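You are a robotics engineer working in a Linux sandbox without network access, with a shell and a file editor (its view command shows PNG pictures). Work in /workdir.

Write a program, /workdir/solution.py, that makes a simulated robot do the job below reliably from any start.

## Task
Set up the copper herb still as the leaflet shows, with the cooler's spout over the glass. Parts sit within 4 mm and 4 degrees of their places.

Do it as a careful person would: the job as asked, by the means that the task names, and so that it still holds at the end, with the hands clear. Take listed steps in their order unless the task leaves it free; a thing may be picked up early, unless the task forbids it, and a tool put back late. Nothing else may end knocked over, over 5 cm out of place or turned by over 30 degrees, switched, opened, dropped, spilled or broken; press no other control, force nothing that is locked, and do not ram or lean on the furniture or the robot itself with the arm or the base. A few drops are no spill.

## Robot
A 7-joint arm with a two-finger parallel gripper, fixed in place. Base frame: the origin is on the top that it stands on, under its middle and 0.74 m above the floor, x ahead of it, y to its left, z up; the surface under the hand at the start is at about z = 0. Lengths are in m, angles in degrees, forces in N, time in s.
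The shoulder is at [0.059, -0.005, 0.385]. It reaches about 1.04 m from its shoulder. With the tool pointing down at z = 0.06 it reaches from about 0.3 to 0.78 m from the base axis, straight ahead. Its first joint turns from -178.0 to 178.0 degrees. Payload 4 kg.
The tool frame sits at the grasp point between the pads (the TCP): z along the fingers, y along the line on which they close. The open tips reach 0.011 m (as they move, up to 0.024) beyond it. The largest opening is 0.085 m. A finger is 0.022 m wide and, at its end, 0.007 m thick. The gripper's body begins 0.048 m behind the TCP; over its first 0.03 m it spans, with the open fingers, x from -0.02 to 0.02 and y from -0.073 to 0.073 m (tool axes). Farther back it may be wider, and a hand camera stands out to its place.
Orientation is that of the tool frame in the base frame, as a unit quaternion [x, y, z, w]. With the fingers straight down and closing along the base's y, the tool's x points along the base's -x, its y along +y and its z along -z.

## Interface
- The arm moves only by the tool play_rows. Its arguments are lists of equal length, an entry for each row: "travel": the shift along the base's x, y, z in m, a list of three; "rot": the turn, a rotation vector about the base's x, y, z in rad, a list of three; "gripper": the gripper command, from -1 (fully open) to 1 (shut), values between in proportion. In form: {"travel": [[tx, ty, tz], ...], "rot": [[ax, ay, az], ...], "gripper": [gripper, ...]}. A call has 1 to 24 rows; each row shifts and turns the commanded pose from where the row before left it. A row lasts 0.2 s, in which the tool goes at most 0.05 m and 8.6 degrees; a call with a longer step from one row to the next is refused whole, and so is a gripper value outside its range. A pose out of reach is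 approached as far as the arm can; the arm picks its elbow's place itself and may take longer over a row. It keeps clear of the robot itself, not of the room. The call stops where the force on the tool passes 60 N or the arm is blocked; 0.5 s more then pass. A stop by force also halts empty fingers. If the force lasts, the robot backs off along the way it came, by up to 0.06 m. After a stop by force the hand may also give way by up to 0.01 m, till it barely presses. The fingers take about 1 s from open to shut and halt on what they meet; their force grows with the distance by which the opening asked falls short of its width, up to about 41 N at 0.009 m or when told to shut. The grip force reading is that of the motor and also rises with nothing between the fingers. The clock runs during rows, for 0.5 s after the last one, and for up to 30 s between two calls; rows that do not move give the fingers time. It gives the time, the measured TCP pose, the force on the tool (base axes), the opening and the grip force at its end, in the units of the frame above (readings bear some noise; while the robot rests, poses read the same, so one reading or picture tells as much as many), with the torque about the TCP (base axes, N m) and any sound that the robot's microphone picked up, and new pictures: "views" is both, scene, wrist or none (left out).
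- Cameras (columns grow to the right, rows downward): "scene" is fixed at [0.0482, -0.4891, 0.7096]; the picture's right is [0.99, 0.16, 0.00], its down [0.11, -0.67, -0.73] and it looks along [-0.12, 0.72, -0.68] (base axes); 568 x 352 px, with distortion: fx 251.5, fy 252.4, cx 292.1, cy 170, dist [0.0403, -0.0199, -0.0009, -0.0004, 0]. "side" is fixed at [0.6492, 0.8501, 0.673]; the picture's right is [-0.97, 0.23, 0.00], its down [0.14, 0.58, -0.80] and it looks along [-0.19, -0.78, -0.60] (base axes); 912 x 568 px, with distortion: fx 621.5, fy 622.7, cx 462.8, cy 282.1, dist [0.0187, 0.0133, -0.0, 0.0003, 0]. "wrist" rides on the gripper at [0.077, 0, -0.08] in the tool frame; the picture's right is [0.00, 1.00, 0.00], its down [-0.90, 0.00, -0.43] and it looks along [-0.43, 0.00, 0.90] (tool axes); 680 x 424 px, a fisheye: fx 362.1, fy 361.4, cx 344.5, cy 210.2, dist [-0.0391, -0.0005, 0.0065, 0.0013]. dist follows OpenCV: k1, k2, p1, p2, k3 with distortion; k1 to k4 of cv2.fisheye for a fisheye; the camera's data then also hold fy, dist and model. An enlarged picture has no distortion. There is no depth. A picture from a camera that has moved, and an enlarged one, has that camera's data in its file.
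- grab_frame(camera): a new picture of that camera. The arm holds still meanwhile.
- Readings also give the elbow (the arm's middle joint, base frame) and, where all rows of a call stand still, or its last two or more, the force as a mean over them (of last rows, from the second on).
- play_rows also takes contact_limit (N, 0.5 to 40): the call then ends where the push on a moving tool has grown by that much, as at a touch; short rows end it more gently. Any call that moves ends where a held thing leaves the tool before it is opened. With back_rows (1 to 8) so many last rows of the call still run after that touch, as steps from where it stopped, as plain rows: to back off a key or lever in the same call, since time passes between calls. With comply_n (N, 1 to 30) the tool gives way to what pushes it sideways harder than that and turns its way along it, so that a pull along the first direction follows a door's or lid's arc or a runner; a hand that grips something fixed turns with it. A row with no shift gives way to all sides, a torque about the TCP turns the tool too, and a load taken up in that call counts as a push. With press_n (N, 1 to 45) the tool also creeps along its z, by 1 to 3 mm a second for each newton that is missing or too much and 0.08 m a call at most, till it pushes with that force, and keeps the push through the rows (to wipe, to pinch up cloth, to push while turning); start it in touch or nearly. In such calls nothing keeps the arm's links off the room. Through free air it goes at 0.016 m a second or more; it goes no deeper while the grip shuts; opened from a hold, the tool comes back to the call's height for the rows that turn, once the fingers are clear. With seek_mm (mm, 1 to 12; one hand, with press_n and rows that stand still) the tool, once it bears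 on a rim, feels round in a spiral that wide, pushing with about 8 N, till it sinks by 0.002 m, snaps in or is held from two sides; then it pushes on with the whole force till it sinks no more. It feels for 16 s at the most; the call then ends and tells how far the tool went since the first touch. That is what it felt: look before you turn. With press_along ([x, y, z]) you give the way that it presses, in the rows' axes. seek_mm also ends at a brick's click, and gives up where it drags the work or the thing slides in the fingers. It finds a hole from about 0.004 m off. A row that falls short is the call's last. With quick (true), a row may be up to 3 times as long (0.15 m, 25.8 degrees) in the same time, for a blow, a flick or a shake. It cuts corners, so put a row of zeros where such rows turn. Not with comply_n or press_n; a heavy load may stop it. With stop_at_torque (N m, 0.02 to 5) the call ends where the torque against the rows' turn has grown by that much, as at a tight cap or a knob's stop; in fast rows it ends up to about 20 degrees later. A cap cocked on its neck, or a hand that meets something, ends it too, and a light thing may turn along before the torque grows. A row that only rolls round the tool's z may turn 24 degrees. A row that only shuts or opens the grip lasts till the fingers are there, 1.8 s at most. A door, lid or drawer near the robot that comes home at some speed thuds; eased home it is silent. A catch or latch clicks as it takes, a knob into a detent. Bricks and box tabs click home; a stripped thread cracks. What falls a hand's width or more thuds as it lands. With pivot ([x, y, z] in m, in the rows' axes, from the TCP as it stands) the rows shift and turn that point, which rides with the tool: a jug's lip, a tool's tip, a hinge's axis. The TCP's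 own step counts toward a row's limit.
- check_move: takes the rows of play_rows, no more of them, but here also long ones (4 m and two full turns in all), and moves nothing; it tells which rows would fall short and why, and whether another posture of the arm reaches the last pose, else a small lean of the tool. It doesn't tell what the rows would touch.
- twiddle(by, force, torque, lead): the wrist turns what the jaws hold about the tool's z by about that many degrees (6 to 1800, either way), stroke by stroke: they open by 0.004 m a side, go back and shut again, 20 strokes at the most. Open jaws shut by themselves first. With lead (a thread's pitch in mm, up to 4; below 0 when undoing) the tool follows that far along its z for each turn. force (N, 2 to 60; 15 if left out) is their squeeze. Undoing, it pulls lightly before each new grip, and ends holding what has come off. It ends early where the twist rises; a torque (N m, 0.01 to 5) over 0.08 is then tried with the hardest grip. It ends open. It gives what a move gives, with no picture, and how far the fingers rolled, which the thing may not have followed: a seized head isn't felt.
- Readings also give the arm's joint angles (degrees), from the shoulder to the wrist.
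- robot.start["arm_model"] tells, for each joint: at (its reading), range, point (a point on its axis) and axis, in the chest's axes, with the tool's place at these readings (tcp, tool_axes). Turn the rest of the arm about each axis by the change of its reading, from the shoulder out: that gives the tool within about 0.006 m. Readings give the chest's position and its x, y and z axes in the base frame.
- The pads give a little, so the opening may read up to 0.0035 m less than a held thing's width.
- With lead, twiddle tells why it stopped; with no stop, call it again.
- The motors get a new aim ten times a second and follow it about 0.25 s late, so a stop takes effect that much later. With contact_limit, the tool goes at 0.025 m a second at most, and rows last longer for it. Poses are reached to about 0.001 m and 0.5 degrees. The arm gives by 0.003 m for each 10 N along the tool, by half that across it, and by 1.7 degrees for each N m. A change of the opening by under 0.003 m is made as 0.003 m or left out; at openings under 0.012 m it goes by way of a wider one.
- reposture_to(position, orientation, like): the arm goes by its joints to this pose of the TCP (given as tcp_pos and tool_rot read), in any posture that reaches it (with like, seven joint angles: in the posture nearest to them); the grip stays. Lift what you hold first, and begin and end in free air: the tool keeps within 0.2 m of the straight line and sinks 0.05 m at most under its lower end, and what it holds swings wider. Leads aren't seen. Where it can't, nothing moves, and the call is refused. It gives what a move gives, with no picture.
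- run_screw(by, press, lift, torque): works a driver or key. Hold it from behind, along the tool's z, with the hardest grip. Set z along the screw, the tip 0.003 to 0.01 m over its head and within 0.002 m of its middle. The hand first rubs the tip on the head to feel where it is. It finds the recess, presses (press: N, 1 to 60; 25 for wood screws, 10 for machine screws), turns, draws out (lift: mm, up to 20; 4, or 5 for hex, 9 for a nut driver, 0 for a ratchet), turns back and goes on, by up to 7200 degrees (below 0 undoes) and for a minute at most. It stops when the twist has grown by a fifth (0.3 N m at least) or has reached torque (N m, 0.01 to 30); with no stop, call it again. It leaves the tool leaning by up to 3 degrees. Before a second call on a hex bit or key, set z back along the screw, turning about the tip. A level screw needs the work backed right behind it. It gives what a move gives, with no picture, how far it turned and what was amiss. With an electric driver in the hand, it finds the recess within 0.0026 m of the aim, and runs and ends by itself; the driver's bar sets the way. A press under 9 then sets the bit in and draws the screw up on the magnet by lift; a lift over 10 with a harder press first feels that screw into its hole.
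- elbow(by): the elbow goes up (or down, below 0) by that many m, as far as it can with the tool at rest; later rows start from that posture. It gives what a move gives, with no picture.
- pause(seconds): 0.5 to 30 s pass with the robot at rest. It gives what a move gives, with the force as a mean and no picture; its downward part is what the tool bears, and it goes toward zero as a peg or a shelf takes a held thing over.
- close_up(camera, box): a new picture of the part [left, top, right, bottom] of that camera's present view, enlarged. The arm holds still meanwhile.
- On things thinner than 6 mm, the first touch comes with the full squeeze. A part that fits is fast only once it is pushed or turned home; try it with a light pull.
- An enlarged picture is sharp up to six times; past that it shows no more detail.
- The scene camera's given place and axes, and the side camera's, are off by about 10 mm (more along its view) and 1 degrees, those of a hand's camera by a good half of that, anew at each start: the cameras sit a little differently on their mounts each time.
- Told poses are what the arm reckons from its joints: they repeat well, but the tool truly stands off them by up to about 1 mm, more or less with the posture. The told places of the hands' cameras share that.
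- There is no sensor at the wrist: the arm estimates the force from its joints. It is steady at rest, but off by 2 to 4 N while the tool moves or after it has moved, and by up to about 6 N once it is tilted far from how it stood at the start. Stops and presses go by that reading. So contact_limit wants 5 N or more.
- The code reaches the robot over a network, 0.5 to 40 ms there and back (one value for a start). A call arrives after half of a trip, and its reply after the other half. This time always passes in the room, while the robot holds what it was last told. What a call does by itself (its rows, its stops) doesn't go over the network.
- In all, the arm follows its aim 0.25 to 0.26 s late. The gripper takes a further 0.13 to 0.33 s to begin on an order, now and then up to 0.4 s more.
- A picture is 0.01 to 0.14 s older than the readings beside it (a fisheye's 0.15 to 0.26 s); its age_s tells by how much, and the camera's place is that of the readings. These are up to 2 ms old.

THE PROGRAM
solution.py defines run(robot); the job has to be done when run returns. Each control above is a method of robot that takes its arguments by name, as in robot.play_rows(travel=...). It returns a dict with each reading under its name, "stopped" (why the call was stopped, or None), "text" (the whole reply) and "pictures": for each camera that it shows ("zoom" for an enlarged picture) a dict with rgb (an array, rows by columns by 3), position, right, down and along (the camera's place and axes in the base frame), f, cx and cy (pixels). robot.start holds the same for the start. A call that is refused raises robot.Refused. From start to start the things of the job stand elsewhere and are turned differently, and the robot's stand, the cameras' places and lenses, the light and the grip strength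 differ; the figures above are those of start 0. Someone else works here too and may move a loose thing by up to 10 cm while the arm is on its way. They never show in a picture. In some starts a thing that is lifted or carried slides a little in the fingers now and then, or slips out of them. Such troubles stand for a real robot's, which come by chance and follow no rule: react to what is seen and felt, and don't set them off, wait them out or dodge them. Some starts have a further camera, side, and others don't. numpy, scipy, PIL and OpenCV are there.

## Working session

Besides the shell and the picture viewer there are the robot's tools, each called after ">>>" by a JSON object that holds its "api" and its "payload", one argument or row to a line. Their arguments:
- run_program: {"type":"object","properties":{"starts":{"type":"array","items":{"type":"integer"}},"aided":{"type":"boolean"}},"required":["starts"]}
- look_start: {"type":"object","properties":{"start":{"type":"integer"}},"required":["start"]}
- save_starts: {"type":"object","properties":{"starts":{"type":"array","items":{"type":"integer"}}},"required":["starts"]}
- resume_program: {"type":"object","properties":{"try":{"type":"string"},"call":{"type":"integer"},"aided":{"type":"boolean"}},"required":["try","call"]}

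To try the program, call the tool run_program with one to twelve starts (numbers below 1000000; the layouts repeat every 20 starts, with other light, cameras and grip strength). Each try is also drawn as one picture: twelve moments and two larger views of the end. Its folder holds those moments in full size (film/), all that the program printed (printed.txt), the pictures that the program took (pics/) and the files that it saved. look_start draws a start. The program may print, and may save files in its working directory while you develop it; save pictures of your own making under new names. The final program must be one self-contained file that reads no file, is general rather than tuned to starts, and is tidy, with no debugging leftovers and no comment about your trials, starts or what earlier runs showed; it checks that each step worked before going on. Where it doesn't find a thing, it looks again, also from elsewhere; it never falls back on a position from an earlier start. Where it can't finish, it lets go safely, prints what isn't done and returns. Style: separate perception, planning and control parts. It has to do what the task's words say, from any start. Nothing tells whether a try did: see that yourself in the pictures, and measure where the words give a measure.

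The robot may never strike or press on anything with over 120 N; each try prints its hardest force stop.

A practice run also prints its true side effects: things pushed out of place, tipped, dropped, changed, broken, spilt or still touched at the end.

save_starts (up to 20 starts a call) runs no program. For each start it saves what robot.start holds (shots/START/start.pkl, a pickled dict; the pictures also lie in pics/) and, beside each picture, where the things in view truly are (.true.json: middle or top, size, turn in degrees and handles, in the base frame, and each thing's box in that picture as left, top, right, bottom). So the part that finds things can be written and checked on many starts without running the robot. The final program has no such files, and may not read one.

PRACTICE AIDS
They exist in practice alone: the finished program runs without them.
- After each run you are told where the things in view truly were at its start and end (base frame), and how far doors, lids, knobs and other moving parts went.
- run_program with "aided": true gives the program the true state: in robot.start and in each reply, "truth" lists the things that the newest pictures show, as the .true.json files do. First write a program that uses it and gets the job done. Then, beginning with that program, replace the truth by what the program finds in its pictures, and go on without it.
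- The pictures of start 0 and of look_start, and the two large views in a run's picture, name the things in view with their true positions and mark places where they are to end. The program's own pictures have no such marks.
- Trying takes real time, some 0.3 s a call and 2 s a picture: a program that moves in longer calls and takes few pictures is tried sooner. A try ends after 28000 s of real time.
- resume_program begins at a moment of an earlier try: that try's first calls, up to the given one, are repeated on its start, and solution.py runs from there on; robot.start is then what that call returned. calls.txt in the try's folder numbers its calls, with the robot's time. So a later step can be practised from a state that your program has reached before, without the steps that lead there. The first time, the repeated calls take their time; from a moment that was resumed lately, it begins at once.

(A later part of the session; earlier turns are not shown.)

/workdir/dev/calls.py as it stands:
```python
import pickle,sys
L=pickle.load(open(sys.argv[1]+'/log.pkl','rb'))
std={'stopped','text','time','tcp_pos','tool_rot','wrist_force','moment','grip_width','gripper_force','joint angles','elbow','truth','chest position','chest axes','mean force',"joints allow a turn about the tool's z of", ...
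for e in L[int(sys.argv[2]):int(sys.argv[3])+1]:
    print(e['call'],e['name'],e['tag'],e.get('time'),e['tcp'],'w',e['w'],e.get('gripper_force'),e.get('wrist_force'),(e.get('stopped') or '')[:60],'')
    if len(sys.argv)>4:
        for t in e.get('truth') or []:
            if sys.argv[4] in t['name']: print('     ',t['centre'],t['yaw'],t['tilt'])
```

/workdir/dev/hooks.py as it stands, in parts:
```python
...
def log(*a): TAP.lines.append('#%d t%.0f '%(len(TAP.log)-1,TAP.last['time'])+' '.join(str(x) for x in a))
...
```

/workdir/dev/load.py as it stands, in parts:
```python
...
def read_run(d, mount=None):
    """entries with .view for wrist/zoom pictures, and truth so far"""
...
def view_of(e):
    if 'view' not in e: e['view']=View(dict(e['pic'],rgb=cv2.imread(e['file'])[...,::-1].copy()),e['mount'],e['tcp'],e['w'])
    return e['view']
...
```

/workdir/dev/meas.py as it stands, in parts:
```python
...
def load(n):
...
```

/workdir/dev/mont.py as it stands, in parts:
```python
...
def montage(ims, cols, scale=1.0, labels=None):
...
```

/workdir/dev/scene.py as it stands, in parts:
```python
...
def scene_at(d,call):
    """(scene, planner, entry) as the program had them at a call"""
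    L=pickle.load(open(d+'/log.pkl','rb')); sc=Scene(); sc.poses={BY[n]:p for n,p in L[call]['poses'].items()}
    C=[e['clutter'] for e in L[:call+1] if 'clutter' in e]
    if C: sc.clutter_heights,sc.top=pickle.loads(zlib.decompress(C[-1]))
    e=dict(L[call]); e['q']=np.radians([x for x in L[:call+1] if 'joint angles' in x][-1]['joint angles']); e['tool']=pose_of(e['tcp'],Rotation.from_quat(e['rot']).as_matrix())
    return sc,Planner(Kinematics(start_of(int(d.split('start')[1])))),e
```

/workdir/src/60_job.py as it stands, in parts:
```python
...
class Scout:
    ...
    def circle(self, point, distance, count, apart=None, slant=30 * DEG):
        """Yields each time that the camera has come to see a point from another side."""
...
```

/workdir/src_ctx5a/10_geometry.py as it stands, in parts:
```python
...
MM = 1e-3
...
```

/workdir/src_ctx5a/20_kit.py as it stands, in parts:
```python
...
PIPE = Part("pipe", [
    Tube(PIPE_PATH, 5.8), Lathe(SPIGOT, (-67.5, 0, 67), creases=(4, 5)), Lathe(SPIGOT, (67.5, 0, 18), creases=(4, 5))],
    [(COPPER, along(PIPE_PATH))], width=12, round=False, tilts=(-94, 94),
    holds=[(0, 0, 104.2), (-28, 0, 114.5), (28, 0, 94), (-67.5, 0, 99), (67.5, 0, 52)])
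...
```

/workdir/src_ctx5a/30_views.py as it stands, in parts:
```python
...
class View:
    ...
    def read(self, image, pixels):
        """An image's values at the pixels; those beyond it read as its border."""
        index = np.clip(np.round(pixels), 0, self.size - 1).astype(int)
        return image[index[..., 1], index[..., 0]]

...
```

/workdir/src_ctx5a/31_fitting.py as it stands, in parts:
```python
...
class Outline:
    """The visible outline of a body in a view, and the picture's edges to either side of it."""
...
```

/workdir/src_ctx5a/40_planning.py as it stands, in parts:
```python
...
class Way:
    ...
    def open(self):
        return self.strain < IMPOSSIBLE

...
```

```bash
cd /workdir && grep -n "pipe" runs/021_start57/log.txt | head -40
```

```text
11:#41 t78 PRINT       pipe 4 [(0.25, 0.32, 0.94, 0), (0.06, 0.1, 0.87, 0), (0.02, 0.07, 0.56, 0), (0.02, 0.06, 0.45, 0)]
12:#41 t78 cand pipe e0.32 c0.94 n664 lean 0.0 err [1.2 0.3 0. ] yaw 0.1 tilt 0
13:#41 t78 found pipe e0.32 c0.94 n664 lean 0.0 err [1.2 0.3 0. ] yaw 0.1 tilt 0
91:#222 t436 plan pipe cost 3.1 depth 12 lean 0>0 tool 25>25
92:#227 t446 hover pipe e0.56 c0.85 n256 lean 0.0 err [0.4 0.2 0.2] yaw 0.3 tilt 0
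93:#230 t452 open pipe e0.54 c0.96 n267 lean 0.0 err [0.5 0.2 0.5] yaw 0.3 tilt 0
94:#233 t454 shut pipe e0.50 c0.94 n133 lean 0.0 err [1.  0.4 0.7] yaw -0.8 tilt 1
96:#238 t464 above pipe e0.51 c0.92 n136 lean 0.5 err [ 1.7 -0.4 10. ] yaw -0.8 tilt 4 change [ 0.5 -0.1 -0.1] [-0.1 -0.5  0. ]
97:#240 t468 touch pipe [-0.3  0.6  7.2] [-0.1  0.3  1.6] True
99:#242 t469 touch pipe e0.55 c0.95 n135 lean 0.2 err [1.  0.4 7.3] yaw -1.0 tilt 3 change [ 0.1 -0.   0.1] [-0.1 -0.1 -0.2]
101:#246 t472 above pipe e0.54 c0.96 n136 lean 0.2 err [1.3 0.5 8.3] yaw -1.1 tilt 3 change [-0.  -0.   0.1] [-0.  -0.  -0.1]
102:#248 t477 touch pipe [0.4 0.2 7.2] [0.7 1.1 2.1] True
104:#250 t478 touch pipe e0.53 c0.96 n137 lean 0.1 err [1.6 0.2 7.3] yaw -1.7 tilt 3 change [ 0.1 -0.   0.1] [-0.  -0.1  0.1]
106:#254 t481 above pipe e0.54 c0.94 n137 lean 0.1 err [1.2 0.3 8. ] yaw -1.7 tilt 3 change [-0.1 -0.   0.1] [-0.   0.1 -0.1]
107:#256 t485 touch pipe [-0.4  0.1  7.6] [-0.4  2.3  2. ] True
109:#258 t486 touch pipe e0.53 c0.95 n137 lean 0.0 err [1.4 0.1 7.7] yaw -1.7 tilt 3 change [ 0. -0.  0.] [-0.  -0.   0.1]
111:#262 t489 above pipe e0.55 c0.96 n138 lean 0.1 err [1.5 0.4 7.7] yaw -1.6 tilt 3 change [-0.1 -0.   0.1] [-0.   0.1  0. ]
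112:#264 t494 touch pipe [0.4 0.3 7.5] [0.9 2.1 1.3] True
114:#266 t495 touch pipe e0.53 c0.96 n138 lean 0.2 err [1.3 0.4 7.5] yaw -1.7 tilt 3 change [ 0.1 -0.  -0. ] [-0.  -0.1 -0. ]
116:#270 t498 above pipe e0.55 c0.96 n139 lean 0.1 err [1.2 0.4 8.3] yaw -1.7 tilt 3 change [-0.1 -0.   0.1] [-0.   0.1 -0. ]
117:#272 t502 touch pipe [ 0.5 -0.2  7.6] [2.  0.5 1.9] True
119:#274 t503 touch pipe e0.52 c0.95 n138 lean 0.2 err [1.7 0.4 7.6] yaw -1.8 tilt 3 change [ 0. -0. -0.] [-0.  -0.   0.1]
121:#278 t506 above pipe e0.54 c0.98 n137 lean 0.2 err [1.3 0.2 7.7] yaw -1.6 tilt 3 change [-0.1 -0.  -0. ] [-0.   0.1  0. ]
122:#280 t511 touch pipe [-0.1  0.4  7.6] [-0.2  3.5  2.3] True
124:#282 t512 touch pipe e0.52 c0.96 n138 lean 0.1 err [1.2 0.1 7.6] yaw -1.7 tilt 3 change [ 0.1 -0.  -0. ] [-0.  -0.1  0. ]
126:#286 t515 above pipe e0.56 c0.95 n135 lean 0.2 err [ 1.4 -0.2  7.9] yaw -1.5 tilt 3 change [-0. -0.  0.] [-0.   0.   0.1]
127:#288 t518 touch pipe [ 0.   0.6 18.7] [-0.6  1.7  2.7] True
129:#290 t519 touch pipe e0.52 c0.94 n135 lean 0.2 err [1.5 0.3 7.7] yaw -1.0 tilt 3 change [-0. -0. -0.] [-0.  0.  0.]
131:#294 t522 above pipe e0.56 c0.95 n136 lean 0.3 err [2.  0.1 7.9] yaw -1.6 tilt 3 change [ 0. -0. -0.] [-0. -0. -0.]
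132:#296 t527 touch pipe [1.  1.1 7.4] [1.  2.8 1.4] True
134:#298 t528 touch pipe e0.50 c0.94 n138 lean 0.2 err [1.  0.3 7.9] yaw -1.9 tilt 4 change [ 0.1 -0.   0. ] [-0.1 -0.1 -0.2]
136:#302 t531 above pipe e0.52 c0.98 n137 lean 0.1 err [1.3 0.6 7.5] yaw -2.0 tilt 4 change [-0.  -0.   0.1] [-0. -0.  0.]
137:#304 t535 touch pipe [-0.4 -0.5  7.8] [-0.9  0.1  2. ] True
139:#306 t536 touch pipe e0.51 c0.99 n138 lean 0.2 err [1.2 0.7 7.3] yaw -1.6 tilt 4 change [-0.  -0.   0.1] [-0. -0.  0.]
141:#310 t540 above pipe e0.54 c0.98 n138 lean 0.3 err [ 1.7 -0.   7.7] yaw -1.5 tilt 4 change [-0.1 -0.   0.1] [-0.   0.1  0. ]
142:#312 t542 touch pipe [-0.3 -0.2 19. ] [0.5 2.8 0.9] True
144:#314 t544 touch pipe e0.50 c0.95 n138 lean 0.1 err [1.1 0.4 8. ] yaw -2.0 tilt 4 change [ 0.1 -0.  -0. ] [-0.  -0.1  0.1]
146:#318 t547 above pipe e0.54 c0.98 n138 lean 0.4 err [1.4 0.8 8.1] yaw -2.5 tilt 4 change [-0.1 -0.   0. ] [-0.   0.1  0. ]
147:#320 t551 touch pipe [ 0.5 -0.1  7.8] [0.6 0.9 3.1] True
149:#322 t552 touch pipe e0.49 c0.97 n139 lean 0.1 err [0.9 0.6 7.8] yaw -1.7 tilt 4 change [ 0.1 -0.  -0. ] [-0.1 -0.1 -0.1]
```

```bash
cd /workdir && cat dev/load.py dev/t_show2.py; python dev/calls.py runs/021_start57 228 242 pipe; ls runs/021_start57/pics | sed -n 55,75p
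```

```text
import glob, pickle, sys, json, time, os
for f in sorted(glob.glob('/workdir/src/[1-5]*.py')): exec(compile(open(f).read(),f,'exec'))
sys.path.insert(0,'/workdir/dev'); from mont import montage
np.set_printoptions(precision=2,suppress=True,linewidth=200)
NAMES={'still base':BASE,'spirit burner':BURNER,'liqueur glass':GLASS,'iron pot stand':STAND,'copper still pot':POT,'herb basket':BASKET,'copper onion dome':DOME,'copper cooler':COOLER,'swan neck pipe':PIPE,'pipe rest':REST}
def true_pose(t):
    part=NAMES[t['name']]; p=upright(*t['centre'][:2],t['foot_top_z'][0]-part.skin[:,2].min(),t['yaw']*DEG)
    return p@upright({BASE:-.09,COOLER:-.0205}.get(part,0),0)
def layout(s):
    th={}
    for c in ('scene','side','wrist'):
        for t in json.load(open(f'/workdir/shots/{s%20}/pics/000_{c}.true.json'))['things']:
            if t['name'] in NAMES: th[NAMES[t['name']]]=true_pose(t)
    return th
def read_run(d, mount=None):
    """entries with .view for wrist/zoom pictures, and truth so far"""
    L=pickle.load(open(f'{d}/log.pkl','rb')); mount=mount or Camera(cv2.imread(f'{d}/pics/000_wrist.png')[...,::-1]); T={}; out=[]
    files={c:sorted(glob.glob(f'{d}/pics/*_{c}.png')) for c in('wrist','zoom')}; n={c:0 for c in files}
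    for e in L:
        for t in e.get('truth') or []: T[t['name']]=t
        for c,p in e['pics'].items():
            if c in files:
                f=files[c][n[c]]; n[c]+=1; out.append(dict(e,cam=c,file=f,pic=p,T=dict(T),mount=mount))
    return out,mount
def view_of(e):
    if 'view' not in e: e['view']=View(dict(e['pic'],rgb=cv2.imread(e['file'])[...,::-1].copy()),e['mount'],e['tcp'],e['w'])
    return e['view']
def truth_of(e): return {NAMES[n]:true_pose(t) for n,t in e['T'].items() if n in NAMES}
exec(open('/workdir/dev/load.py').read())
# usage: cols scale run:cam:tag ...
ims=[];lab=[]
for a in sys.argv[3:]:
    r,c,t=a.split(':'); E,m=read_run('runs/'+r)
    for e in E:
        if e['cam']==c and e['tag'].startswith(t): ims.append(cv2.imread(e['file'])); lab.append(e['tag'])
cv2.imwrite('v/a.jpg',montage(ims,int(sys.argv[1]),float(sys.argv[2]),lab),[1,90])
228 play_rows hover pipe 450.5 [0.4563, 0.4254, 0.1146] w 0.0368 0.1 [-0.6, 0.5, 0.5]  
      [0.455, 0.429, 0.074] -5.0 0
      [0.455, 0.429, 0.04] -5.0 0
229 pause open pipe 451.5 [0.4566, 0.4252, 0.1151] w 0.0368 0.0 [-0.7, 0.5, 0.5]  
      [0.455, 0.429, 0.074] -5.0 0
      [0.455, 0.429, 0.04] -5.0 0
230 close_up open pipe None [0.4566, 0.4252, 0.1151] w 0.0368 None None  
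      [0.455, 0.429, 0.074] -5.0 0
      [0.455, 0.429, 0.04] -5.0 0
231 play_rows open pipe 453.3 [0.4567, 0.4252, 0.115] w 0.0115 44.8 [-0.8, 1.2, 0.7]  
      [0.455, 0.43, 0.074] -4.0 1
      [0.455, 0.429, 0.04] -5.0 0
232 pause shut pipe 454.3 [0.4567, 0.4252, 0.115] w 0.0115 44.5 [-0.8, 1.3, 0.8]  
      [0.455, 0.43, 0.074] -4.0 1
      [0.455, 0.429, 0.04] -5.0 0
233 close_up shut pipe None [0.4567, 0.4252, 0.115] w 0.0115 None None  
      [0.455, 0.43, 0.074] -4.0 1
      [0.455, 0.429, 0.04] -5.0 0
234 play_rows shut pipe 455.7 [0.4566, 0.4251, 0.1404] w 0.012 44.5 [0.2, 1.5, -0.5]  
      [0.456, 0.431, 0.093] -4.0 4
      [0.455, 0.429, 0.04] -5.0 0
235 play_rows shut pipe 461.1 [0.5026, 0.1836, 0.298] w 0.012 44.0 [-0.5, 2.2, 0.3]  
      [0.497, 0.186, 0.251] 59.0 4
      [0.455, 0.429, 0.04] -5.0 0
236 play_rows shut pipe 462.6 [0.4956, 0.1295, 0.3169] w 0.012 45.4 [-0.1, 2.6, 0.5]  
      [0.489, 0.131, 0.269] 74.0 4
      [0.455, 0.429, 0.04] -5.0 0
237 pause above pipe 463.6 [0.4958, 0.1297, 0.3164] w 0.012 44.9 [-0.1, 2.4, 0.3]  
      [0.489, 0.131, 0.269] 74.0 4
      [0.455, 0.429, 0.04] -5.0 0
238 close_up above pipe None [0.4958, 0.1297, 0.3164] w 0.012 None None  
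      [0.489, 0.131, 0.269] 74.0 4
      [0.455, 0.429, 0.04] -5.0 0
239 play_rows above pipe 464.4 [0.4955, 0.1302, 0.3124] w 0.012 45.0 [0.4, 2.8, 0.8]  
      [0.489, 0.131, 0.265] 75.0 4
      [0.455, 0.429, 0.04] -5.0 0
240 play_rows above pipe 468.1 [0.4952, 0.13, 0.2966] w 0.012 44.7 [-0.1, 0.3, 1.6] stopped in row 16: the force on the tool changed by as much  
      [0.489, 0.13, 0.249] 74.0 3
      [0.455, 0.429, 0.04] -5.0 0
241 pause touch pipe 469.1 [0.4951, 0.13, 0.2966] w 0.012 44.3 [0.0, 0.4, 1.4]  
      [0.489, 0.13, 0.249] 74.0 3
      [0.455, 0.429, 0.04] -5.0 0
242 close_up touch pipe None [0.4951, 0.13, 0.2966] w 0.012 None None  
      [0.489, 0.13, 0.249] 74.0 3
      [0.455, 0.429, 0.04] -5.0 0
1017_zoom.json
1017_zoom.png
1023_zoom.json
1023_zoom.png
1026_wrist.json
1026_wrist.png
1030_wrist.json
1030_wrist.png
1034_wrist.json
1034_wrist.png
1039_zoom.json
1039_zoom.png
103_zoom.json
103_zoom.png
1042_zoom.json
1042_zoom.png
1045_zoom.json
1045_zoom.png
1049_zoom.json
1049_zoom.png
1056_zoom.json
```

```bash
cd /workdir && sed -i "s#files={c:sorted(glob.glob(f'{d}/pics/\*_{c}.png'))#files={c:sorted(glob.glob(f'{d}/pics/*_{c}.png'),key=lambda f:int(os.path.basename(f).split('_')[0]))#" dev/load.py && cat >> dev/scene.py <<'EOF'

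def view_at(d,call):
    E,m=read_run(d); e=[x for x in E if x['call']==call][0]
    if e['cal'] is not None: m.pose=e['cal']
    return view_of(e),e
def overlay(view,items,scale=1):
    im=np.ascontiguousarray(view.rgb[...,::-1]); im=cv2.resize(im,None,fx=scale,fy=scale)
    for part,pose,col in items:
        o=Outline(view,part,pose,1*MM)
        for p in o.pixels: cv2.circle(im,tuple(int(x) for x in (p+.5)*scale),1,col,-1)
    return im
EOF
cat > /tmp/a.py <<'EOF'
exec(open('/workdir/dev/scene.py').read())
d='runs/021_start57'; ims=[]
for c in (230,233,238,242):
    v,e=view_at(d,c); sc,pl,e2=scene_at(d,c+1)
    ims.append(overlay(v,[(PIPE,sc.poses[PIPE],(0,255,0))]))
cv2.imwrite('v/a.jpg',montage(ims,2,1,['230','233','238','242']),[1,90])
EOF
python /tmp/a.py
```

```text
(no output)
```

View /workdir/v/a.jpg

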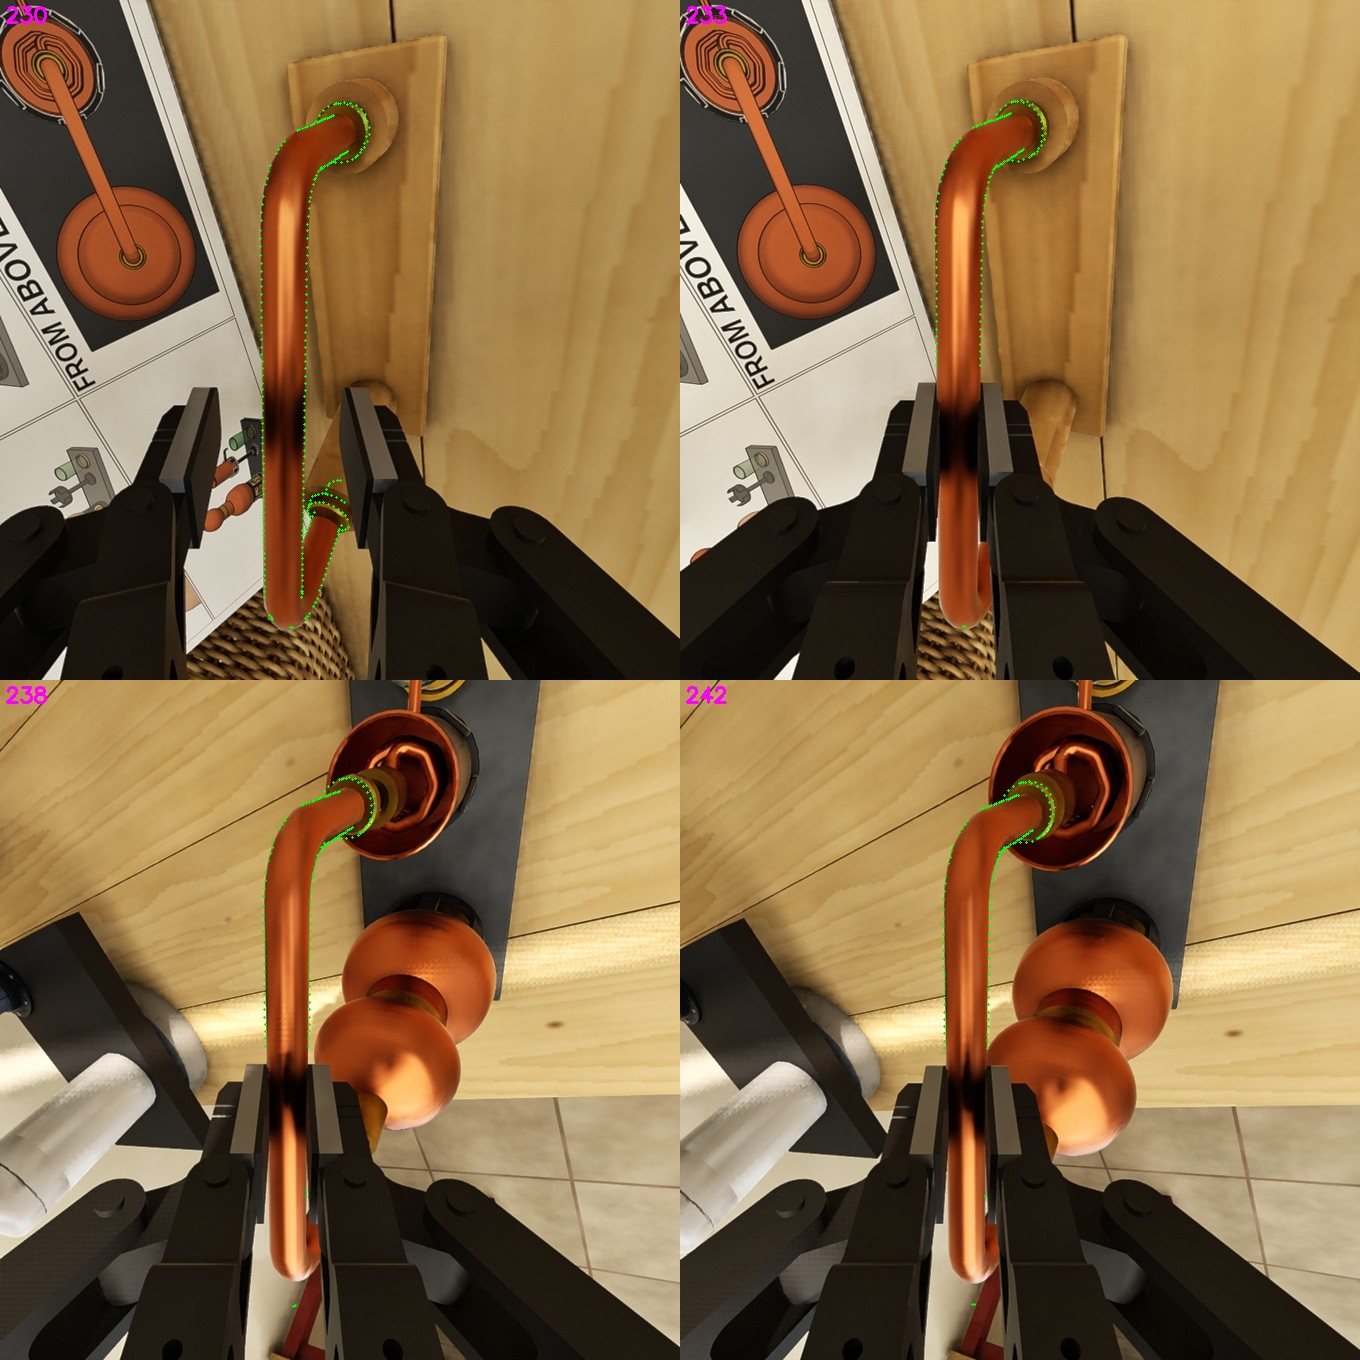

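```bash
cd /workdir && cat > /tmp/a.py <<'EOF'
exec(open('/workdir/dev/scene.py').read())
d='runs/021_start57'; ims=[]
L=pickle.load(open(d+'/log.pkl','rb'))
cs=[e['call'] for e in L[:240] if e['name']=='close_up' and e['tag'] in('above pipe','open pipe','above dome','above pot stand','above pot','open pot')]
for c in cs:
    v,e=view_at(d,c); im=np.ascontiguousarray(v.rgb[...,::-1]); im=np.uint8(255*(im/255)**.6)
    cv2.drawContours(im,cv2.findContours(v.open_mask,cv2.RETR_LIST,cv2.CHAIN_APPROX_NONE)[0],-1,(0,255,0),1)
    ims.append(im)
cv2.imwrite('v/a.jpg',montage(ims,3,.9,[str(c) for c in cs]),[1,90])
EOF
python /tmp/a.py
```

```text
(no output)
```

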